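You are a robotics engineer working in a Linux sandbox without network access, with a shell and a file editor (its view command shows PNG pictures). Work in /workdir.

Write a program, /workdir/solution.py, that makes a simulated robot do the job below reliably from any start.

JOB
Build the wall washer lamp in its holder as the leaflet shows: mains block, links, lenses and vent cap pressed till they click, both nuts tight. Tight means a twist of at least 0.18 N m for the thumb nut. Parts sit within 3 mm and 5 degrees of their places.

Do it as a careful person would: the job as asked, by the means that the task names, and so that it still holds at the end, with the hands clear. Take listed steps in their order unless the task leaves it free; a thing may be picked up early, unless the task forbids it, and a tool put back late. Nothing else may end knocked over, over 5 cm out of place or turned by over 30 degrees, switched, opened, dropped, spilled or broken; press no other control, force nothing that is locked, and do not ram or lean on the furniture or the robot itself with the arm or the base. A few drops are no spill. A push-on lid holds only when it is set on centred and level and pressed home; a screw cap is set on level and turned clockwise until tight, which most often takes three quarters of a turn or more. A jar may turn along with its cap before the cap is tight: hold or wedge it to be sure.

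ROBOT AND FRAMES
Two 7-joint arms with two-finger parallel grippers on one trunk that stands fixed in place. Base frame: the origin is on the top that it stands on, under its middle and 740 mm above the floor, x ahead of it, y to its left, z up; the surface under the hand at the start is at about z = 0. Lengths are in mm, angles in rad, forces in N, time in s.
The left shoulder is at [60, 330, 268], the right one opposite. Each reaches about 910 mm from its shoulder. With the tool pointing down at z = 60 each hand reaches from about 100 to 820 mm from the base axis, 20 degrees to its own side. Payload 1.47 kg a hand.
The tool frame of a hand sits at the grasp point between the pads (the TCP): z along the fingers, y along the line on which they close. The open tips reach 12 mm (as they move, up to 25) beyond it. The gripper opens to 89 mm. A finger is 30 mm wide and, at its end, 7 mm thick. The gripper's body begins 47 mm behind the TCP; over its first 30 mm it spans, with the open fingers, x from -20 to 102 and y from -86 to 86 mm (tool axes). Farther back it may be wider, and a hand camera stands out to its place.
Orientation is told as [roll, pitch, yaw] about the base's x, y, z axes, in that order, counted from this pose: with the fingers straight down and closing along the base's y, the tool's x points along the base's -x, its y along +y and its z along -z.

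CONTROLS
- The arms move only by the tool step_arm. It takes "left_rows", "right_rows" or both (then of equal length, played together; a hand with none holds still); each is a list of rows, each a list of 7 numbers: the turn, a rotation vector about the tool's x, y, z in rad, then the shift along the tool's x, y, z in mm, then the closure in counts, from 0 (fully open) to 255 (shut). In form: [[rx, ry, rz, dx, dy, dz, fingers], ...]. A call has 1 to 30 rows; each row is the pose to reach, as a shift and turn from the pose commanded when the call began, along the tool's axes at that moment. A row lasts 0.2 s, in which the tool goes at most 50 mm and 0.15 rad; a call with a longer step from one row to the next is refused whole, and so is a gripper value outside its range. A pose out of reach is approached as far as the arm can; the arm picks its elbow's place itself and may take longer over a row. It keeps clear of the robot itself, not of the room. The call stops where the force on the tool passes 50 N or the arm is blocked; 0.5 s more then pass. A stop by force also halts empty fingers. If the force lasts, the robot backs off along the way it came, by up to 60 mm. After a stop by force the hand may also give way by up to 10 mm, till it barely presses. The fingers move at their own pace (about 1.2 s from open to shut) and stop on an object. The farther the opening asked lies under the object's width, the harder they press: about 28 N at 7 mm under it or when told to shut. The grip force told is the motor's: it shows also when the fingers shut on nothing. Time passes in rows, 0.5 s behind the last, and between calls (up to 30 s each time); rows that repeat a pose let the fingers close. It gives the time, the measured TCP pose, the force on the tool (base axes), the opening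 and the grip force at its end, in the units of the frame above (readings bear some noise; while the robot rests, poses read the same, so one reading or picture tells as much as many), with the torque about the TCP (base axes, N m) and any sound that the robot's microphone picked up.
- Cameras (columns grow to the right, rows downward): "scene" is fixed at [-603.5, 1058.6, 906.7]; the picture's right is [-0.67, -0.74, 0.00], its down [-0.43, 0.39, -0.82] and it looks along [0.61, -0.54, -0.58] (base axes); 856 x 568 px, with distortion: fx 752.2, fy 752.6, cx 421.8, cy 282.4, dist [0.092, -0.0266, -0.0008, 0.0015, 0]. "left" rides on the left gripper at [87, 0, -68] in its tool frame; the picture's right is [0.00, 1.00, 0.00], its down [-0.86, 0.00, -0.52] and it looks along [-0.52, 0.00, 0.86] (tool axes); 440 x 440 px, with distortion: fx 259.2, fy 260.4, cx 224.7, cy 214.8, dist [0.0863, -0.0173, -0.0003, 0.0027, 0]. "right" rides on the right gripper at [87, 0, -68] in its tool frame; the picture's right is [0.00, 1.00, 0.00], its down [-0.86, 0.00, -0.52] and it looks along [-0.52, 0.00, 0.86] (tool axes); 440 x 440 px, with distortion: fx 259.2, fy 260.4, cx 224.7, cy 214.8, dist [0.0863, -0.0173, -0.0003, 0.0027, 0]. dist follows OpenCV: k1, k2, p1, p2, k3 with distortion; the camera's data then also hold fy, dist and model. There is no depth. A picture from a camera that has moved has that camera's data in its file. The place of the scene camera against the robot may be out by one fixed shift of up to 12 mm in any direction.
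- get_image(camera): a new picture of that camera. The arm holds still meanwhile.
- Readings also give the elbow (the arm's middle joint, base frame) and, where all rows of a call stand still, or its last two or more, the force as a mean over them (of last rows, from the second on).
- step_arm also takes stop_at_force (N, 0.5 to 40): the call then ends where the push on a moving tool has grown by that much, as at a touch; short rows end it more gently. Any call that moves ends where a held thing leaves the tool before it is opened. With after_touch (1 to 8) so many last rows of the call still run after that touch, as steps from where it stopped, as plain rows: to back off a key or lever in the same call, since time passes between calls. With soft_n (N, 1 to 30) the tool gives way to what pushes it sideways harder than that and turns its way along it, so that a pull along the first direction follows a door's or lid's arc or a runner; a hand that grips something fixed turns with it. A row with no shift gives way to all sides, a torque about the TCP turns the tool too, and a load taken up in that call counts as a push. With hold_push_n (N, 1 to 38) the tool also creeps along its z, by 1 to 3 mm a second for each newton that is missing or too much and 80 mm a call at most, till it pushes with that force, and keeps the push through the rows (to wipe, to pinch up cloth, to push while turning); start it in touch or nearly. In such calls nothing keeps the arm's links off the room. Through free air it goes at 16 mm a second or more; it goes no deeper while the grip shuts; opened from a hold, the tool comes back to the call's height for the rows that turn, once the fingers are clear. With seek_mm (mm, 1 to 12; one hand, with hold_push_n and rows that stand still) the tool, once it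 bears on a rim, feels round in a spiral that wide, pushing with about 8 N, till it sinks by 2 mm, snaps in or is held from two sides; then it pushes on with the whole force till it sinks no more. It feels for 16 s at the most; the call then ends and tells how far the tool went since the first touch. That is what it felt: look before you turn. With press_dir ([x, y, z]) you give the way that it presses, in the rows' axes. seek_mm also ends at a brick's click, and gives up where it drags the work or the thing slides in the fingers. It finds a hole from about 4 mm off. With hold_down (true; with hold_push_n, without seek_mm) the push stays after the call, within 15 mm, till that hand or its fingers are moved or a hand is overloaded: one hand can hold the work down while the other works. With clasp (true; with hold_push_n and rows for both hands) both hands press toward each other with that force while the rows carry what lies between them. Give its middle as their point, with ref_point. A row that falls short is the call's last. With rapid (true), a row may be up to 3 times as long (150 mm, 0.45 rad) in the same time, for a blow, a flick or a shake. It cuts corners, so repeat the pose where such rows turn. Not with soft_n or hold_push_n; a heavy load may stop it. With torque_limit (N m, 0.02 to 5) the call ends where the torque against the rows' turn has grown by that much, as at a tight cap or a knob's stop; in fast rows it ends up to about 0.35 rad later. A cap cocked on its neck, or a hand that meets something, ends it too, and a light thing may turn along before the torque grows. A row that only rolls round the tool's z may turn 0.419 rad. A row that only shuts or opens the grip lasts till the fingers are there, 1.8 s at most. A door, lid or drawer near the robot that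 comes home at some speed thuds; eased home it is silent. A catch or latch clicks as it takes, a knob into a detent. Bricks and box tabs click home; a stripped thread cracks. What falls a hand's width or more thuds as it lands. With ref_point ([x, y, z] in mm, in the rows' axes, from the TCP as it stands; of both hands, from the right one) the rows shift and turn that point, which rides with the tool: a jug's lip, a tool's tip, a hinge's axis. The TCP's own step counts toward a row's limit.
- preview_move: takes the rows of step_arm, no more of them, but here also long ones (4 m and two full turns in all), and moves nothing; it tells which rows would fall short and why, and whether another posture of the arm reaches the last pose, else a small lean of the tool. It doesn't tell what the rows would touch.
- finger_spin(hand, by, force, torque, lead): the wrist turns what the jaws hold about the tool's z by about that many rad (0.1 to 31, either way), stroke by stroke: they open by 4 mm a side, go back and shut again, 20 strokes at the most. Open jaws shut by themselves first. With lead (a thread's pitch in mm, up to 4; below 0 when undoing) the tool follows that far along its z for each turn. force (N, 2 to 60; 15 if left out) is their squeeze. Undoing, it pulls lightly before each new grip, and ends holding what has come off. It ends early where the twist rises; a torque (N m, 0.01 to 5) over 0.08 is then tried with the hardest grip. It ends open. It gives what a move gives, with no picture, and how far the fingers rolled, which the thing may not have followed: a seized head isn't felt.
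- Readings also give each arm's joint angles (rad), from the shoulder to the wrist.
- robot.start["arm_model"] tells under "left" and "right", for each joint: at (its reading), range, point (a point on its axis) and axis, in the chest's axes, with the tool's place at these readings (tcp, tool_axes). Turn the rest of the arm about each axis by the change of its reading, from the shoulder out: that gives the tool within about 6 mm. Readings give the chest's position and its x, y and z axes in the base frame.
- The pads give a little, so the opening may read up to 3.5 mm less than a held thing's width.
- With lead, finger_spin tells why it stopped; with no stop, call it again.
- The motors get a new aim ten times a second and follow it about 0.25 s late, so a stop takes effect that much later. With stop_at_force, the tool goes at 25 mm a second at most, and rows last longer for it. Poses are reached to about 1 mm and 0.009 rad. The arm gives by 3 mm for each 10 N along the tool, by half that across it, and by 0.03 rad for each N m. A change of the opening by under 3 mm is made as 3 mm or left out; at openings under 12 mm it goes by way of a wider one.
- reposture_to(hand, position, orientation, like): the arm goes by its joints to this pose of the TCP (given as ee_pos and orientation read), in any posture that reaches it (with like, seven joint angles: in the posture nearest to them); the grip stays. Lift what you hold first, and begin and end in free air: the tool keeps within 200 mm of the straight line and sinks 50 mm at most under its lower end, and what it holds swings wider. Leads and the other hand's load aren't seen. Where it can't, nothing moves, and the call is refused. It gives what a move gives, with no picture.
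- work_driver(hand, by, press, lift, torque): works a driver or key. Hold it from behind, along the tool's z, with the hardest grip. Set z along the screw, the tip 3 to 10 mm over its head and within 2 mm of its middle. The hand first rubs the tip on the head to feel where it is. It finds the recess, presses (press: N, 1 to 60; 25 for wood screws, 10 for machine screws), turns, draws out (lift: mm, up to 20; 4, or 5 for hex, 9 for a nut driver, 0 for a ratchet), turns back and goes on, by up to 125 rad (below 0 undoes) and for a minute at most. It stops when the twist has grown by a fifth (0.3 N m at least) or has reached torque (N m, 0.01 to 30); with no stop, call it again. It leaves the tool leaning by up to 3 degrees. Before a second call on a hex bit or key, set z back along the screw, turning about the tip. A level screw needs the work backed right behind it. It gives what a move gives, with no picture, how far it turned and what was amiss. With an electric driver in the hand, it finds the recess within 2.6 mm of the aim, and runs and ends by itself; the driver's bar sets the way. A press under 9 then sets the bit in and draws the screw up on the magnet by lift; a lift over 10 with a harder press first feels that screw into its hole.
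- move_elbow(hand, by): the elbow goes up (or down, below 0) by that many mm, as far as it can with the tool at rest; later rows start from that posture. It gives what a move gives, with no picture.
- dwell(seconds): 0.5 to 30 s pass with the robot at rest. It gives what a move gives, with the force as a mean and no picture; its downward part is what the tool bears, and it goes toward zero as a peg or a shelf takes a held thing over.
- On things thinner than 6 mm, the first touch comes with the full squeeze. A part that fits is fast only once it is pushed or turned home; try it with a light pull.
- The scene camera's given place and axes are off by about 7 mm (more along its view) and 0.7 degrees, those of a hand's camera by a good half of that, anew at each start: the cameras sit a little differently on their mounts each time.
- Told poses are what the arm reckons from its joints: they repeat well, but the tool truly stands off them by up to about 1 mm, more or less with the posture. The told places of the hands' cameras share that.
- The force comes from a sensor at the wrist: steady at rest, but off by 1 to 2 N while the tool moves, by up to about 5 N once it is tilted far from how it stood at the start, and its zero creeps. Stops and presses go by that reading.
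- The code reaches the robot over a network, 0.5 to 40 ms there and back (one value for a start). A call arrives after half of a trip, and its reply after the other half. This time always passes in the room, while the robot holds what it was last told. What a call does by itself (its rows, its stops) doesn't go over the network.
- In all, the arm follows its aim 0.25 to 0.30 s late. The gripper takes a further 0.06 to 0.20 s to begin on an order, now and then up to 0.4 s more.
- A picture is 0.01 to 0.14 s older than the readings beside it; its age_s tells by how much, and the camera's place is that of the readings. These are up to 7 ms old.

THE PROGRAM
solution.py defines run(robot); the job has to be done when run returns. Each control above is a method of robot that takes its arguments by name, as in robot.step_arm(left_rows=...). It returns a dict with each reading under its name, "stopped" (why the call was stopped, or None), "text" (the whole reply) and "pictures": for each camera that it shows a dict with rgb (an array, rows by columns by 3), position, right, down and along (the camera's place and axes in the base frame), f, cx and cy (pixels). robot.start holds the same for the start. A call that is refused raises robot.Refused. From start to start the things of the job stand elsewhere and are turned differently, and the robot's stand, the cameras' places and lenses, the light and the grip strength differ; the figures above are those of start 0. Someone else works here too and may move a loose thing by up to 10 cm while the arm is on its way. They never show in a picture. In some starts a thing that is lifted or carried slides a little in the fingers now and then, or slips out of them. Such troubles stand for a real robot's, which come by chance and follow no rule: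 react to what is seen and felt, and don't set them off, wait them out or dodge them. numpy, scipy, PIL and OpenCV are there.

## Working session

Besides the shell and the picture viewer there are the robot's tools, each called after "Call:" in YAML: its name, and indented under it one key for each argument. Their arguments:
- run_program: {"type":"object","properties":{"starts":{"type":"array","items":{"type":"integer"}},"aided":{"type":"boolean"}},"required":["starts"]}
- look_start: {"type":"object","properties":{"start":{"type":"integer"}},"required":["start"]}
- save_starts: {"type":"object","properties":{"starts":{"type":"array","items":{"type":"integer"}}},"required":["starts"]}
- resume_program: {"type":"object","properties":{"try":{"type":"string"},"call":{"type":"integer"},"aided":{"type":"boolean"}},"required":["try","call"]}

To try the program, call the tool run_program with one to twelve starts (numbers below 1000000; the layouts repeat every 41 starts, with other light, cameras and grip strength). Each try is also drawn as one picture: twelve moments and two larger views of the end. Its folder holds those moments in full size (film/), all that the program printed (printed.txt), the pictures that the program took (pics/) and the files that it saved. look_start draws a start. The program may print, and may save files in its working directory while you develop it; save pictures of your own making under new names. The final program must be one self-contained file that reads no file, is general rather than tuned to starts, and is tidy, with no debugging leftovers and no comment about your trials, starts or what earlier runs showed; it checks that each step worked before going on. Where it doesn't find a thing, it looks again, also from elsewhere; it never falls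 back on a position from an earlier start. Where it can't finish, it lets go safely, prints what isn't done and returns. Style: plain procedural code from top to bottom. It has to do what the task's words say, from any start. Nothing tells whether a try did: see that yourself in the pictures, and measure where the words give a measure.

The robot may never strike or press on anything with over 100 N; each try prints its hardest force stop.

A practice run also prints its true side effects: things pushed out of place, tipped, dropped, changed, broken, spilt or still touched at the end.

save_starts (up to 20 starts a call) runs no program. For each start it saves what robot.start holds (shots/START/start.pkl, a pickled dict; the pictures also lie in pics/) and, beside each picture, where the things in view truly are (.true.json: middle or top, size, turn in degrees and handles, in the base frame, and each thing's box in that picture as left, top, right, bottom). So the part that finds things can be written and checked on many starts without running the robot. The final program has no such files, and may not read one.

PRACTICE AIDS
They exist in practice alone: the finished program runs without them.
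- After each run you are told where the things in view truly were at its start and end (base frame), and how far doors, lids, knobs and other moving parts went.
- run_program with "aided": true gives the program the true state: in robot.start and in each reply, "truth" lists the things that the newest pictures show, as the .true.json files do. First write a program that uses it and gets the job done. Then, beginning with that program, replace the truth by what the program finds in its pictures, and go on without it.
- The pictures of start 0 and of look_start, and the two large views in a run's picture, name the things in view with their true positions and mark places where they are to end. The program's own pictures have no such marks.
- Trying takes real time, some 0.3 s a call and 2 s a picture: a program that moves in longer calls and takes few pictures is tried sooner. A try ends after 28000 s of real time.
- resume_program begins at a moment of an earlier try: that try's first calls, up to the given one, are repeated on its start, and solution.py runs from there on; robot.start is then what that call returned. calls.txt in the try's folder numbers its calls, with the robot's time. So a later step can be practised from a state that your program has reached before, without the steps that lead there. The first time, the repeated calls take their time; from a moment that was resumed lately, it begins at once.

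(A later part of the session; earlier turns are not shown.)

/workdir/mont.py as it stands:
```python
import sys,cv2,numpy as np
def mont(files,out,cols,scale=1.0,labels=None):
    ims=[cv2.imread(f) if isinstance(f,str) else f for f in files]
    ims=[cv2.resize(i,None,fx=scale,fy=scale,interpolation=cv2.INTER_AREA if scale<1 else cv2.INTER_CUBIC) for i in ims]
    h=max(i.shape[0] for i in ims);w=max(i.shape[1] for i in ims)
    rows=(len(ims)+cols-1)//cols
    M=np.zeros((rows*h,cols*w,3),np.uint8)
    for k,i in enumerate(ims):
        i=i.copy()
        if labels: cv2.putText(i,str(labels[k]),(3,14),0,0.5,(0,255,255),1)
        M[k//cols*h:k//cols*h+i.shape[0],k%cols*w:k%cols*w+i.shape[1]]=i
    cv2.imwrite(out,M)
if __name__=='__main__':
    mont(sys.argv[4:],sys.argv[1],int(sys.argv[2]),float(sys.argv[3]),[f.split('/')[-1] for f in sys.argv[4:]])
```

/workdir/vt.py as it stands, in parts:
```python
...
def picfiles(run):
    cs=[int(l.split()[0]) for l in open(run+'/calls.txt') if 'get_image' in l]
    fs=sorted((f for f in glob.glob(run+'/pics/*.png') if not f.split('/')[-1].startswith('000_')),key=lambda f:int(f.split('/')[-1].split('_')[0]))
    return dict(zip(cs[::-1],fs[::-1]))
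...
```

```bash
cd /workdir && grep -v "pregrasp\|straighten" runs/020_start3/log.txt | awk '!/refit/ || (++n%3==1)' | sed -e 's/  */ /g' -e 's/gripped \([0-9.]*\) .*|/gripped \1/' | cut -c1-170 | head -130
```

```text
53 0 resumed
53 0 turn driver left [ 0. 22.92 -65. ] 0.15 40.00
56 94 refit driver 0 0 0.85 (407.00 311.00 11.00) [406.59 311.79 11. ]
64 103 gripped 40.20 off [0.2 0.3 0. ] turn 1 tilt 0
69 115 put [-0.4 -0.2 -0.03] [ 68.75 -65. ] [-0.49 0.54 0.92 2.51 -1.44 1.59 2.92]
77 128 TROUBLE state driver 0 {'name': 'led driver', 'centre': [406.0, 370.0, 11.0], 'size': [49.0, 40.0, 22.0], 'yaw': 78.0, 'tilt': 180, 'foot_top_z': [0.0, 22.0]}
77 128 turn red module left [ 0. 22.92 -65. ] 0.15 42.00
83 135 refit red module 0 0 0.97 (348.00 237.00 7.00) [347.76 237.93 7. ]
91 144 gripped 42.10 off [-0.1 0.6 0. ] turn 0 tilt 0
96 156 put [-0.4 -0.8 0.42] [-68.75 -65. ] [ 0.57 -1.15 -2.03 2.74 -0.19 0.57 -1.95]
104 165 turn red module left [ 90. 22.92 -65. ] 0.26 42.00
107 169 refit red module 90 90 0.79 (354.00 440.00 25.00) [353.77 440.04 25. ]
114 179 gripped 42.10 off [-0. -0.8 -0.4] turn 0 tilt 90
119 191 put [ 0.2 0.1 -0.36] [-68.75 -65. ] [ 0.59 -1.15 -2.07 2.69 -0.09 0.53 -2.02]
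127 200 turn red module left [180. 22.92 -65. ] 0.15 50.00
130 201 refit red module 180 180 1.00 (349.00 483.00 7.00) [348.93 483.06 7. ]
138 210 gripped 49.90 off [ 0.1 -0.8 0. ] turn 0 tilt 180
144 223 put [ 0.8 -0.6 0.82] [-68.75 -65. ] [ 0.45 -1.29 -2.02 2.7 -0.44 0.6 -1.72]
152 232 turn red module left [ 90. 22.92 -65. ] 0.77 50.00
155 236 refit red module 90 90 0.81 (356.00 477.00 21.00) [355.82 477.6 21. ]
161 243 gripped 49.90 off [-0.5 -0. 0.5] turn 0 tilt 90
166 255 put [ 0.5 0.2 -0.74] [-68.75 -65. ] [ 0.33 -1.28 -2.11 2.73 -0.48 0.62 -1.79]
177 268 turn link left [ 0. 11.46 -65. ] 0.95 16.00
180 270 refit link 0 0 0.80 (494.00 323.00 7.00) [494.47 324.04 7. ]
189 279 gripped 16.00 off [-0.2 0.5 -0. ] turn 0 tilt 0
194 291 put [-0.1 0. 0.08] [ 68.75 -65. ] [ 0.1 0.58 0.14 2.18 -1.39 1.26 2.74]
202 302 turn link left [ 90. 22.92 -65. ] 0.50 16.00
203 302 preview [ 0.08 446.98 73. 1.32 0. 0. ] left hand would fall short: row 7, 8, 9, 10, 11 (row 7: joint 6, 7 at its end (1 is at the shoulder); short by 10.0 mm and 
204 302 preview [ 0.08 446.98 73. 1.32 0. 0. ] left hand would fall short: row 5, 6, 7, 8, 9, 10, 11 (row 5: joint 6, 7 at its end (1 is at the shoulder); short by 8.0 mm
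205 302 preview [ 0.08 446.98 73. 1.32 0. 0. ] left hand would fall short: row 7, 8, 9, 10, 11 (row 7: joint 6, 7 at its end (1 is at the shoulder); short by 8.0 mm and 0
211 314 refit link 90 90 1.00 (517.00 435.00 10.00) [516.7 434.76 10. ]
219 324 gripped 16.00 off [-0. 0.1 -0.1] turn 0 tilt 90
224 335 put [-0.7 0.2 -0.98] [ 68.75 -65. ] [ 0.23 0.6 -0.08 2.16 -1.32 1.16 2.72]
229 343 TROUBLE link t call last):
 File "solution.py", line 1600, in _run
 ~~~~~^^^^^^^^^^^^^^^^^^^^^
 t = min(T, key=lambda t: np.linalg.norm(np.array(t["centre"]) - c))
ValueError: min() iterable argument is empty

229 343 turn mains block left [ 0. 22.92 -65. ] 0.39 36.00
233 354 TROUBLE mains block e 1571, in look_closely
 view=look_at(arm,place(plan.pose,[0,0,SHAPES[kind].height/2])+[0,0,8],heading_of(plan.pose@plan.grip))
 File "solution.py", line 934, in look_at
 raise Failed(f"the {arm.name} hand has no place to look from")
<run_path>.Failed: the left hand has no place to look from

233 354 turn reflector right [ 0. 22.92 -65. ] 0.15 38.00
239 363 TROUBLE reflector ^^^^^
 File "solution.py", line 1572, in look_closely
 plan.pose,t=refit(view,kind,plan.pose)
 ~~~~~^^^^^^^^^^^^^^^^^^^^^
 t = min(T, key=lambda t: np.linalg.norm(np.array(t["centre"]) - c))
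ValueError: min() iterable argument is empty

239 363 turn lens right [ 0. 22.92 -65. ] 0.15 38.00
242 365 TROUBLE lens ^^^^^
 File "solution.py", line 1572, in look_closely
 ~~~~~^^^^^^^^^^^^^^^^^^^^^
 File "solution.py", line 1562, in refit
 t = min(T, key=lambda t: np.linalg.norm(np.array(t["centre"]) - c))
ValueError: min() iterable argument is empty

242 365 turn nut right [ 0. 22.92 -65. ] 0.15 25.20
245 366 TROUBLE nut ^^^^^
 File "solution.py", line 1572, in look_closely
 ~~~~~^^^^^^^^^^^^^^^^^^^^^
 t = min(T, key=lambda t: np.linalg.norm(np.array(t["centre"]) - c))
ValueError: min() iterable argument is empty

245 366 turn vent cap right [ 0. 11.46 -65. ] 0.95 22.00
248 368 TROUBLE vent cap ^^^^^
 File "solution.py", line 1572, in look_closely
 plan.pose,t=refit(view,kind,plan.pose)
 ~~~~~^^^^^^^^^^^^^^^^^^^^^
 t = min(T, key=lambda t: np.linalg.norm(np.array(t["centre"]) - c))
ValueError: min() iterable argument is empty

248 368 end real 125
```

```bash
cd /workdir && grep "straighten" runs/020_start3/log.txt | tail -8 | cut -c1-120; python3 - <<'E'
from vt import *
run='runs/020_start3'; P=picfiles(run); cs=sorted(P)[-7:]; print(cs,[P[c][-14:] for c in cs])
mont([P[c] for c in cs[:6]],'v/m.png',3,0.7)
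E
```

```text
77 128 straighten left [ 0.85 -0.55 -1.02  2.84 -0.72  0.75  0.89]
171 261 straighten left [ 0.08 -0.53 -0.99  2.86 -0.69  0.72 -0.93]
205 302 straighten left [ 0.55  0.7  -1.03  1.93 -2.4  -0.95  2.84]
229 343 straighten left [-0.38  0.65 -0.11  1.59 -3.05 -0.91  1.73]
233 354 straighten left [ 1.31 -0.54  0.04  2.24  0.02  1.44 -0.01]
[216, 219, 229, 239, 242, 245, 248] ['s/252_left.png', 's/255_left.png', 's/266_left.png', '/277_right.png', '/280_right.png', '/283_right.png', '/286_right.png']
```

View /workdir/v/m.png

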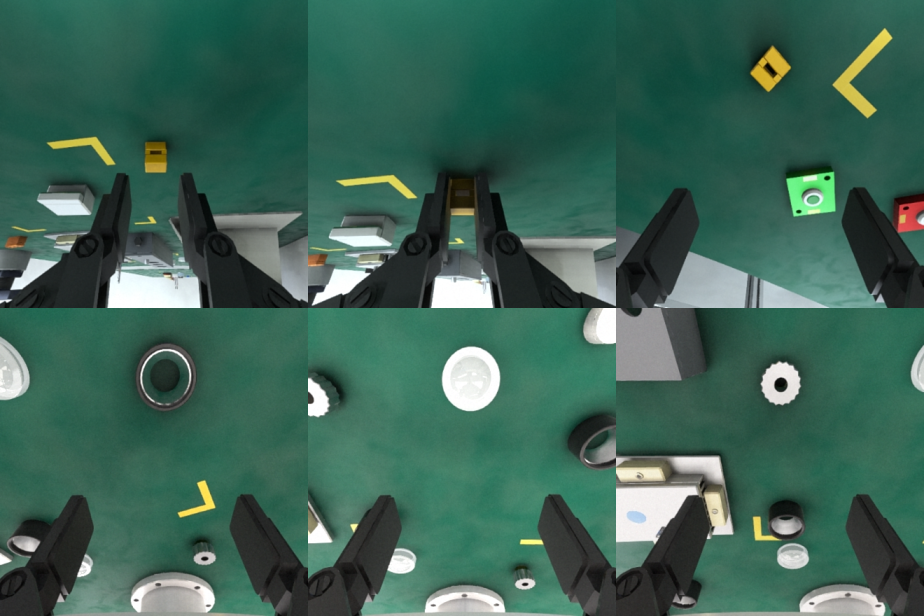

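```bash
cd /workdir && ls && wc -l src/* && cat build.sh && cat dev.py
```

```text
build.sh
cal0.py
cal1.py
cal5.npy
dev.py
exp1.py
exp2.py
exp3.py
exp4.py
geo.py
kin0.py
lamps.pkl
mont.py
mos.py
pics
runs
shots
side.py
sol.py
solution.py
src
start0
stats.py
summ.py
t1.py
t2.py
t3.py
t4.py
t5.py
t6.py
t7.py
t8.py
t9.py
v
vt.py
xlib.py
  128 src/1_base.py
  246 src/2_vision.py
   89 src/3_room.py
  268 src/4_arm.py
  169 src/5_find.py
  133 src/6_look.py
  281 src/7_pick.py
  176 src/8_build.py
 1490 total
#!/bin/bash
# ./build.sh            dev build      ./build.sh resume STATE.pkl      ./build.sh final
cd /workdir
if [ "$1" = final ]; then
  cat src/*.py | sed -e '/if not dev_resume(bench):/{n;s/^    //}' | grep -v '#dev$' > solution.py
else
  cat src/*.py dev.py > solution.py
  if [ "$1" = resume ]; then echo "RESUME = '/workdir/$2'" >> solution.py; python3 -c "import pickle;print('call',pickle.load(open('$2','rb'))[0])"; else echo "RESUME = None" >> solution.py; fi
  cp solution.py sol.py
fi
python3 -c "import ast;ast.parse(open('solution.py').read())"


# ---- dev hooks
import os, pickle, time, traceback, glob
np.set_printoptions(precision=2, suppress=True, linewidth=250)
DEV = Record(calls=0, truth=[], t=0.0, t0=time.time())
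def fmt(a):
    if isinstance(a, (float, np.floating)): return "%.2f" % a
    if isinstance(a, (list, tuple)): return "(" + " ".join(fmt(x) for x in a) + ")"
    return str(a)
def note(*a):
    with open("log.txt", "a") as f: print("%d %.0f" % (DEV.calls, DEV.t), *map(fmt, a), file=f)
def truth_near(pose, name=""):
    key = name.split()[-1] if name else ""
    key = {"block": "mains"}.get(key, key)
    T = [t for t in DEV.truth if key in t["name"]]
    if not T: return ""
    t = min(T, key=lambda t: np.hypot(*(np.array(t["centre"][:2]) - pose[:2, 3])))
    return "| T %s %s yaw %s tilt %s z %s" % (t["name"], t["centre"][:2], t["yaw"], t["tilt"], t["foot_top_z"])
def truth_off(pose, kind):
    key = {"block": "mains"}.get(kind.split()[-1], kind.split()[-1])
    T = [t for t in DEV.truth if key in t["name"]]
    if not T: return ""
    c = place(pose, [-4.5 * (kind == "cover"), 0, SHAPES[kind].height / 2])
    t = min(T, key=lambda t: np.linalg.norm(np.array(t["centre"]) - c))
    d = (np.array(t["centre"]) - c) @ pose[:3, :3]
    turn = np.degrees(wrap(2 * (np.radians(t["yaw"]) - heading_of(pose))) / 2) if SHAPES[kind].turns else 0
    lean = np.degrees(lean_of(pose))
    return "| off %s turn %.0f tilt %s%s" % (d.round(1), turn if lean < 5 else 0, t["tilt"], " SLIP" if np.linalg.norm(d) > 2.5 or abs(t["tilt"] - lean) > 2.5 else "")
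class Spy:
    def __init__(s, r): s.r = r; s.start = r.start; s.Refused = r.Refused
    def __getattr__(s, n):
        f = getattr(s.r, n)
        def g(**k):
            DEV.calls += 1
            r = f(**k)
            DEV.t = r.get("t", DEV.t)
            if n == "get_image":
                DEV.truth = r.get("truth", [])
                if DEV.truth:
                    with open("truth.txt", "a") as o: print(repr((DEV.calls, DEV.truth)), file=o)
            h = [l for l in r["text"].splitlines() if l.startswith("heard") and "snap" not in l]
            if h or (r.get("stopped") and "as much as was asked" not in r["stopped"]): note("!!", n, h, r.get("stopped"))
            return r
        return g
def dev_checkpoint(bench):
    keep = {k: v for k, v in vars(bench).items() if k not in ("robot", "reply", "arms")}
    keep["arms_"] = [{k: v for k, v in vars(a).items() if k != "bench"} for a in bench.arms]
    pickle.dump((DEV.calls, keep), open("state_%02d.pkl" % len(bench.built), "wb"))
    note("checkpoint", len(bench.built), "real", round(time.time() - DEV.t0))
def dev_resume(bench):
    if not RESUME: return False
    DEV.calls, keep = pickle.load(open(RESUME, "rb"))
    note("resumed")
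    for a, d in zip(bench.arms, keep.pop("arms_")): vars(a).update(d)
    vars(bench).update(keep)
    return True
_run = run
def run(robot):
    spy = Spy(robot)
    if "arm_model" not in spy.start: spy.start = dict(spy.start, arm_model={s: {"point": [[60, y, 0]]} for s, y in (("left", 330), ("right", -330))})
    try: _run(spy)
    except Exception:
        note(traceback.format_exc()); print(traceback.format_exc()[-600:])
    note("end real", round(time.time() - DEV.t0))
```

```bash
cd /workdir && cat src/1_base* src/2_vision*
```

```text
"""Builds the wall washer lamp in its holder, in the order of the leaflet.

The hand cameras survey the bench and are calibrated on the coloured dots of
the lamp's base. Each part is then measured from close by, picked up, set on
its seat by touch, pressed or screwed home, and checked.

Poses are 4 x 4 matrices in the base frame (mm, rad). A part's frame lies at
the middle of its underside, with x along the lamp once it is built in. A
hand's frame lies at the TCP, with z up the wrist and x toward the camera. The
lamp's frame lies on the bench under the green dot, with x toward the blue dot.
"""
from functools import lru_cache
from itertools import islice, product
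from types import SimpleNamespace as Record

import cv2
import numpy as np
from scipy import ndimage
from scipy.optimize import least_squares
from scipy.spatial.transform import Rotation

PI = np.pi


class Failed(Exception):
    """A step did not work."""


# ---------------------------------------------------------------- geometry

def wrap(angle):
    return (angle + PI) % (2 * PI) - PI


def frame(x=0.0, y=0.0, z=0.0, heading=0.0, tilt=0.0, roll=0.0):
    """The pose that is rolled about x, tilted about y, turned about z and then shifted."""
    (ch, ct, cr), (sh, st, sr) = np.cos([heading, tilt, roll]), np.sin([heading, tilt, roll])
    return np.array([[ch * ct, ch * st * sr - sh * cr, ch * st * cr + sh * sr, x],
                     [sh * ct, sh * st * sr + ch * cr, sh * st * cr - ch * sr, y],
                     [-st, ct * sr, ct * cr, z],
                     [0, 0, 0, 1]])


def inverse(pose):
    return np.linalg.inv(pose)


def place(pose, points):
    return np.asarray(points, float) @ pose[:3, :3].T + pose[:3, 3]


def heading_of(pose):
    return np.arctan2(pose[1, 0], pose[0, 0])


def lean_of(pose):
    return np.arccos(np.clip(pose[2, 2], -1, 1))


def shifted(pose, x=0.0, y=0.0, z=0.0):
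    return frame(x, y, z) @ pose


def distance(a, b):
    return np.linalg.norm(a[:2, 3] - b[:2, 3])


def disc(radius, z, x=0.0, y=0.0, count=32):
    angle = np.arange(count) * 2 * PI / count
    return np.c_[x + radius * np.cos(angle), y + radius * np.sin(angle), np.full(count, z)]


def oblong(length, width, z, x=0.0, y=0.0):
    return np.array([[1, 1, 0], [-1, 1, 0], [-1, -1, 0], [1, -1, 0]]) * [length / 2, width / 2, 0] + [x, y, z]


def prism(outline, *levels):
    """A convex body from (size ..., z) levels of a disc or an oblong."""
    return np.vstack([outline(*level) for level in levels])


# ---------------------------------------------------------------- the lamp and its parts

PLATE, STUD_TOP, LAMP_MIDDLE = 24.0, 83.0, -43.0
DOTS = {"red": -62.0, "green": 0.0, "blue": 62.0}
STUDS = (-191.0, 105.0)
WINDOWS = [x - LAMP_MIDDLE for x in DOTS.values()]


def shape(colour, bodies, marks, turns=1, tipped=()):
    """Convex bodies, outlines on their faces (anticlockwise from outside), how many turns about z
    look alike (0: all), and the tilts and rolls in degrees at which the shape can rest besides upright."""
    points = np.vstack(bodies)
    rests = [frame(0, 0, 0, 0, *np.radians(angles)) for angles in ((0, 0), *tipped)]
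    rests = [shifted(rest, *-place(rest, points).mean(0)[:2], -place(rest, points)[:, 2].min()) for rest in rests[1:]]
    return Record(colour=colour, bodies=bodies, marks=marks, turns=turns, points=points, rests=[frame()] + rests,
                  height=points[:, 2].max(), radius=np.hypot(*points[:, :2].T).max())


BOX_RESTS, ROUND_RESTS = [(0, 180), (0, 90), (-90, 0)], [(180, 0), (90, 0)]


def module_shape(colour):
    return shape(colour, [prism(oblong, (50, 42, 0), (50, 42, 9)), prism(disc, (10, 9), (10, 12), (8, 14))],
                 [disc(5.5, 14), disc(2.4, 9, -18, 15), disc(2.4, 9, 18, -15)], 2, BOX_RESTS + [(164, 0), (0, 159)])


SHAPES = {
    "driver": shape("pale", [prism(oblong, (41, 40, 0, -4), (41, 40, 20.5, -4), (38, 37, 22, -4)),
                             prism(oblong, (8, 40, 0, 20.5), (8, 40, 9, 20.5))], [oblong(6, 12, 9, 21)], 1, BOX_RESTS + [(0, -90)]),
    "mains block": shape("orange", [prism(oblong, (16, 36, 0), (16, 36, 17), (14, 34, 18))],
                         [disc(3, 18, 0, y) for y in (-11, 0, 11)], 2, BOX_RESTS),
    "red module": module_shape("red"),
    "green module": module_shape("green"),
    "blue module": module_shape("blue"),
    "link": shape("yellow", [prism(oblong, (20, 16, 0), (20, 16, 13.2), (18.4, 14.4, 14))], [oblong(4, 9.4, 14)], 2, BOX_RESTS),
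    "reflector": shape("dark", [prism(disc, (19, 0), (19, 19.5), (18.5, 20))], [disc(15.5, 20)], 0, ROUND_RESTS),
    "lens": shape("pale", [prism(disc, (14.5, 0), (19, 4), (19, 12), (5, 16))], [], 0, ROUND_RESTS + [(164, 0)]),
    "nut": shape("pale", [prism(disc, (8, 0), (12.6, 6), (12.6, 18))], [disc(4.3, 18)], 0, ROUND_RESTS + [(52, 0)]),
    "vent cap": shape("pale", [prism(disc, (11, 0), (11, 13), (8, 16))], [], 0, ROUND_RESTS),
    "cover": shape("plain", [prism(oblong, (320.5, 58, 0), (320.5, 58, 41.4)), prism(disc, (5, 41.4, -90), (5, 50.5, -90))],
                   [disc(15.4, 41.4, x) for x in WINDOWS] + [disc(4.2, 41.4, x) for x in (-148, 148)]),
    "pins": shape(None, [disc(1.8, 7, 0, y) for y in (-11, 11)], []),
    "dot": shape(None, [disc(7.9, 0)], [], 0),
    "post": shape(None, [prism(oblong, (10, 16, 0), (10, 16, 9))], []),
    "stud": shape(None, [disc(4, 0)], [], 0),
    "spigot": shape(None, [disc(5, 0)], [disc(2.45, 0)], 0),
}


# ---------------------------------------------------------------- pictures

def make_view(picture, mount):
    """A picture with its camera, whose told place is corrected by the mount's shift and turn."""
    told = np.eye(4)
    told[:3] = np.column_stack([picture[key] for key in ("right", "down", "along", "position")])
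    view = Record(rgb=np.asarray(picture["rgb"], np.float32), told=told, colours=None,
                  focal=np.array([picture["f"], picture.get("fy", picture["f"])]),
                  centre=np.array([picture["cx"], picture["cy"]]),
                  dist=np.array(picture.get("dist", np.zeros(5)), float))
    view.pose = told @ frame(*mount)
    return view


def project(view, points):
    local = (np.asarray(points, float) - view.pose[:3, 3]) @ view.pose[:3, :3]
    depth = np.maximum(local[..., 2], 1e-3)
    x, y = np.clip(local[..., 0] / depth, -1.3, 1.3), np.clip(local[..., 1] / depth, -1.3, 1.3)
    k1, k2, p1, p2, k3 = view.dist
    r2 = x * x + y * y
    gain = 1 + r2 * (k1 + r2 * (k2 + r2 * k3))
    bent = np.stack([x * gain + 2 * p1 * x * y + p2 * (r2 + 2 * x * x),
                     y * gain + p1 * (r2 + 2 * y * y) + 2 * p2 * x * y], -1)
    return bent * view.focal + view.centre


def on_level(view, points, z):
    """Where the camera's lines of sight through the points meet the level z."""
    eye = view.pose[:3, 3]
    return eye + (points - eye) * ((z - eye[2]) / (points[..., 2] - eye[2]))[..., None]


def sample(image, pixels):
    pixels = np.asarray(pixels, np.float32)
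    grid = pixels if pixels.ndim == 3 else pixels[None]
    values = cv2.remap(image, grid[..., 0], grid[..., 1], cv2.INTER_LINEAR, borderMode=cv2.BORDER_REPLICATE)
    return values if pixels.ndim == 3 else values[0]


def in_picture(view, pixels, margin=2):
    return ((pixels >= margin) & (pixels <= np.array(view.rgb.shape[1::-1]) - 1 - margin)).all(-1)


def in_clear_sight(view, pixels):
    """In the picture and away from the corners that the open fingers take up."""
    offset = (pixels - view.centre) / view.focal
    return in_picture(view, pixels) & ~((offset[..., 1] > 0.19) & (abs(offset[..., 0]) > 0.36))


def ramp(value, low, high):
    return np.clip((value - low) / (high - low), 0, 1)


def colour_maps(view):
    """For each colour name, how much each pixel has that colour (0 to 1)."""
    if view.colours is None:
        hue, saturation, value = cv2.split(cv2.cvtColor(cv2.GaussianBlur(view.rgb, (0, 0), 0.7), cv2.COLOR_RGB2HSV))
        greenish = (abs(hue - 160) < 25) & (saturation > 0.3) & (value > 20)
        mat = [np.median(channel[greenish]) if greenish.mean() > 0.02 else usual
               for channel, usual in ((hue, 160), (saturation, 0.6), (value, 80))]

        def band(low, high):
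            off = abs((hue - (low + high) / 2 + 180) % 360 - 180) - (high - low) / 2
            return ramp(off, 3, -3) * ramp(saturation, 0.25, 0.4) * ramp(value, 12, 28)

        grey = ramp(saturation / mat[1], 0.62, 0.42)
        view.colours = {
            "red": band(-25, 10), "orange": band(11, 33), "yellow": band(34, 70), "blue": band(200, 245),
            "green": band(95, mat[0] - 15) * ramp(value / mat[2], 0.4, 0.7),
            "mat": ramp(abs(hue - mat[0]), 22, 14) * (1 - grey),
            "dark": np.maximum(grey, ramp(value / mat[2], 0.55, 0.35)),
            "plain": grey, "pale": grey * ramp(value / mat[2], 0.55, 0.95), "value": value / mat[2]}
    return view.colours


def level_grid(centre, half, step, z):
    """Points of the level z around a centre; columns run along x, rows along y."""
    ticks = np.arange(-int(half / step), int(half / step) + 1) * step
    x, y = np.meshgrid(centre[0] + ticks, centre[1] + ticks)
    return np.dstack([x, y, np.full(x.shape, z)])


def fill_hull(image, points, value=1):
    hull = cv2.convexHull(np.round(np.asarray(points) * 16).astype(np.int32))
    cv2.fillConvexPoly(image, hull, value, shift=4)


# ---------------------------------------------------------------- fitting shapes to pictures

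def along_outline(view, corners, spacing=1.5):
    """Points along a closed outline, about a spacing apart in the picture, with their normals there."""
    pixels = project(view, corners)
    sides = np.roll(pixels, -1, 0) - pixels
    lengths = np.maximum(np.linalg.norm(sides, axis=1), 1e-6)
    ends = np.cumsum(lengths)
    count = int(np.clip(ends[-1] / spacing, 8, 260))
    at = (np.arange(count) + 0.5) * ends[-1] / count
    side = np.searchsorted(ends, at)
    part = 1 - (ends[side] - at) / lengths[side]
    points = corners[side] + (np.roll(corners, -1, 0) - corners)[side] * part[:, None]
    return points, sides[side][:, ::-1] * [1, -1] / lengths[side][:, None]


def model_edges(view, form, pose):
    """The edges that a shape shows in a view: points in its own frame, normals, and which are marks."""
    bodies = [place(pose, body) for body in form.bodies]
    pixels = [project(view, body).astype(np.float32) for body in bodies]
    edges = []
    for body, own in zip(bodies, pixels):
        points, normals = along_outline(view, body[cv2.convexHull(own, returnPoints=False)[:, 0]])
        free = np.ones(len(points), bool)
        for other in pixels:
            if other is not own:
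                hull = cv2.convexHull(other)
                free &= [cv2.pointPolygonTest(hull, tuple(pixel), True) < -0.2 for pixel in project(view, points)]
        edges.append((points[free], normals[free], np.zeros(free.sum(), bool)))
    for mark in (place(pose, mark) for mark in form.marks):
        sight, outward = view.pose[:3, 3] - mark[0], np.cross(mark[1] - mark[0], mark[2] - mark[1])
        if sight @ outward > 0.3 * np.linalg.norm(sight) * np.linalg.norm(outward):
            points, normals = along_outline(view, mark, 1.0)
            edges.append((points, normals, np.ones(len(points), bool)))
    points, normals, marks = (np.concatenate(column) for column in zip(*edges))
    seen = in_picture(view, project(view, points), 4)
    return place(inverse(pose), points[seen]), normals[seen], marks[seen]


def edge_offsets(view, pixels, normals, reach):
    """How far along each normal the nearest strong edge lies, and how distinct it is (0 to 1)."""
    steps = np.arange(-reach - 1, reach + 1.01, 0.5)
    line = pixels[:, None] + normals[:, None] * steps[:, None]
    side = (normals[:, ::-1] * [1, -1])[:, None]
    profile = sum(sample(view.rgb, line + side * k) for k in (-1, 0, 1)) / 3
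    slope = np.linalg.norm(profile[:, 2:] - profile[:, :-2], axis=2)
    before, middle, after = slope[:, :-2], slope[:, 1:-1], slope[:, 2:]
    peak = (middle >= before) & (middle > after)
    merit = peak * np.sqrt(middle) * np.exp(-0.6 * (steps[2:-2] / reach) ** 2)
    best = np.arange(len(pixels)), merit.argmax(1)
    bend = np.minimum(before[best] - 2 * middle[best] + after[best], -1e-3)
    offsets = steps[2:-2][best[1]] + np.clip(0.25 * (before[best] - after[best]) / bend, -0.5, 0.5)
    level = np.linalg.norm(profile[:, 2:-2][best], axis=1)
    return offsets, peak[best] * ramp(middle[best] / (level + 70), 0.025, 0.075)


def fit_edges(view, form, pose, free, reaches=(4, 3, 2, 1.5, 1.5), axes=None):
    """Moves a pose along the free ones of (x, y, z, heading, tilt, roll) till the shape's edges meet
    the picture's. Returns the pose and the shares of the outline and of the marks that are met."""
    axes = np.eye(4) if axes is None else axes
    units = np.diag([1, 1, 1, 0.02, 0.02, 0.02])[list(free)]
    outline = marks = 0.0
    for reach in reaches:
        points, normals, is_mark = model_edges(view, form, pose)
        if len(points) < 8:
            return pose, 0.0, 0.0
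        pivot = axes.copy()
        pivot[:3, 3] = place(pose, [0, 0, form.height / 2])
        local = inverse(pivot) @ pose
        pixels = project(view, place(pose, points))
        offsets, distinct = edge_offsets(view, pixels, normals, reach)
        slopes = np.column_stack([((project(view, place(pivot @ frame(*unit) @ local, points)) - pixels)
                                   * normals).sum(1) for unit in units])
        step = np.zeros(len(units))
        for width in (reach, reach / 2, reach / 3, reach / 3):
            weights = distinct / (1 + ((offsets - slopes @ step) / width) ** 2) ** 2
            step = np.linalg.solve(slopes.T * weights @ slopes + 0.2 * np.eye(len(units)), slopes.T * weights @ offsets)
        pose = pivot @ frame(*(step @ units)) @ local
        met = distinct * ramp(abs(offsets - slopes @ step), 1.4, 0.7)
        outline = met[~is_mark].mean() if (~is_mark).any() else met.mean()
        marks = met[is_mark].mean() if is_mark.any() else outline
    return pose, outline, marks


def pixel_size(view, point):
    return np.linalg.norm(point - view.pose[:3, 3]) / view.focal[0]


def colour_matches(view, form, guess, reach, headings):
    """For each heading, the pose near the guess at which the shape covers most of its colour and is
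    rimmed by least of it: a list of (merit, pose)."""
    step = max(0.7, 0.8 * pixel_size(view, guess[:3, 3]), form.radius / 90)
    middle = place(guess, [0, 0, form.height / 2])
    rim = int(round(max(4 / step, 3)))
    half = int((form.radius * 1.25 + form.height) / step) + rim
    grid = level_grid(middle, reach + half * step, step, middle[2])
    pixels = project(view, grid)
    colour = sample(colour_maps(view)[form.colour], pixels) * in_picture(view, pixels, 0)
    matches = []
    for heading in headings:
        pose = frame(*middle, heading) @ frame(*-middle) @ guess
        inside = np.zeros((2 * half + 1,) * 2, np.uint8)
        for body in form.bodies:
            fill_hull(inside, (on_level(view, place(pose, body), middle[2]) - middle)[:, :2] / step + half)
        around = cv2.dilate(inside, cv2.getStructuringElement(cv2.MORPH_ELLIPSE, (2 * rim + 1,) * 2)) - inside
        kernel = (inside / inside.sum() - 0.7 * around / max(around.sum(), 1)).astype(np.float32)
        response = cv2.matchTemplate(colour.astype(np.float32), kernel, cv2.TM_CCORR)
        _, merit, _, (column, row) = cv2.minMaxLoc(response)
        matches.append((merit, shifted(pose, *(grid[row + half, column + half] - middle))))
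    return matches


def mean_at(view, name, pose, points):
    return float(sample(colour_maps(view)[name], project(view, place(pose, points))).mean())


def likeness(view, kind, pose):
    """Whether the top shows what tells this kind, so turned, from things of its size and colour (0 to 1)."""
    def darker(inner, outer):
        return ramp(mean_at(view, "value", pose, inner) / mean_at(view, "value", pose, outer), 0.95, 0.7)

    if kind == "driver":
        pad = sample(view.rgb, project(view, place(pose, oblong(1, 5, 9, 22)))).mean(0)
        return ramp((pad[0] - pad[2]) / (pad.max() + 20), -0.05, 0.15)
    if kind == "link":
        return darker(oblong(0.5, 5, 14), oblong(12, 5, 14))
    if kind == "nut":
        return darker(disc(1.5, 18), disc(8, 18))
    if kind == "vent cap":
        return 1 - darker(disc(1.5, 16), disc(6, 16))
    if kind == "lens":
        return 1 - darker(disc(17, 12), disc(21.5, 12)) if mean_at(view, "mat", pose, disc(5, 14)) < 0.5 else 0.0
    if kind == "reflector":
        return ramp(mean_at(view, "value", pose, disc(17.8, 20)), 1.5, 1.1)
    if kind.endswith("module"):
        return ramp(mean_at(view, "plain", pose, disc(7.8, 14)), 0.05, 0.4)
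    return 1.0


def locate(view, kind, guess, reach):
    """Looks for a part that rests as in the guess, within reach of it. Returns (merit from 0 to 1, pose)."""
    form = SHAPES[kind]
    turns = form.turns if abs(guess[2, 2]) > 0.999 else 1
    headings = np.arange(0, 2 * PI / turns - 1e-6, min(PI / 18, 6 / form.radius)) if turns else np.zeros(1)
    matches = colour_matches(view, form, guess, reach, headings)
    best, tried = (0.0, guess), []
    for index in np.argsort([-merit for merit, _ in matches]):
        cover, pose = matches[index]
        turn = headings[index] * turns
        if cover < 0.2 or any(abs(wrap(turn - other)) < 0.8 * turns for other in tried):
            continue
        tried.append(turn)
        pose, outline, marks = fit_edges(view, form, pose, (0, 1, 3) if turns else (0, 1))
        merit = ramp(cover, 0.1, 0.7) * (0.7 * outline + 0.3 * marks) * (0.5 + 0.5 * likeness(view, kind, pose))
        if merit > best[0]:
            best = merit, pose
    return best
```

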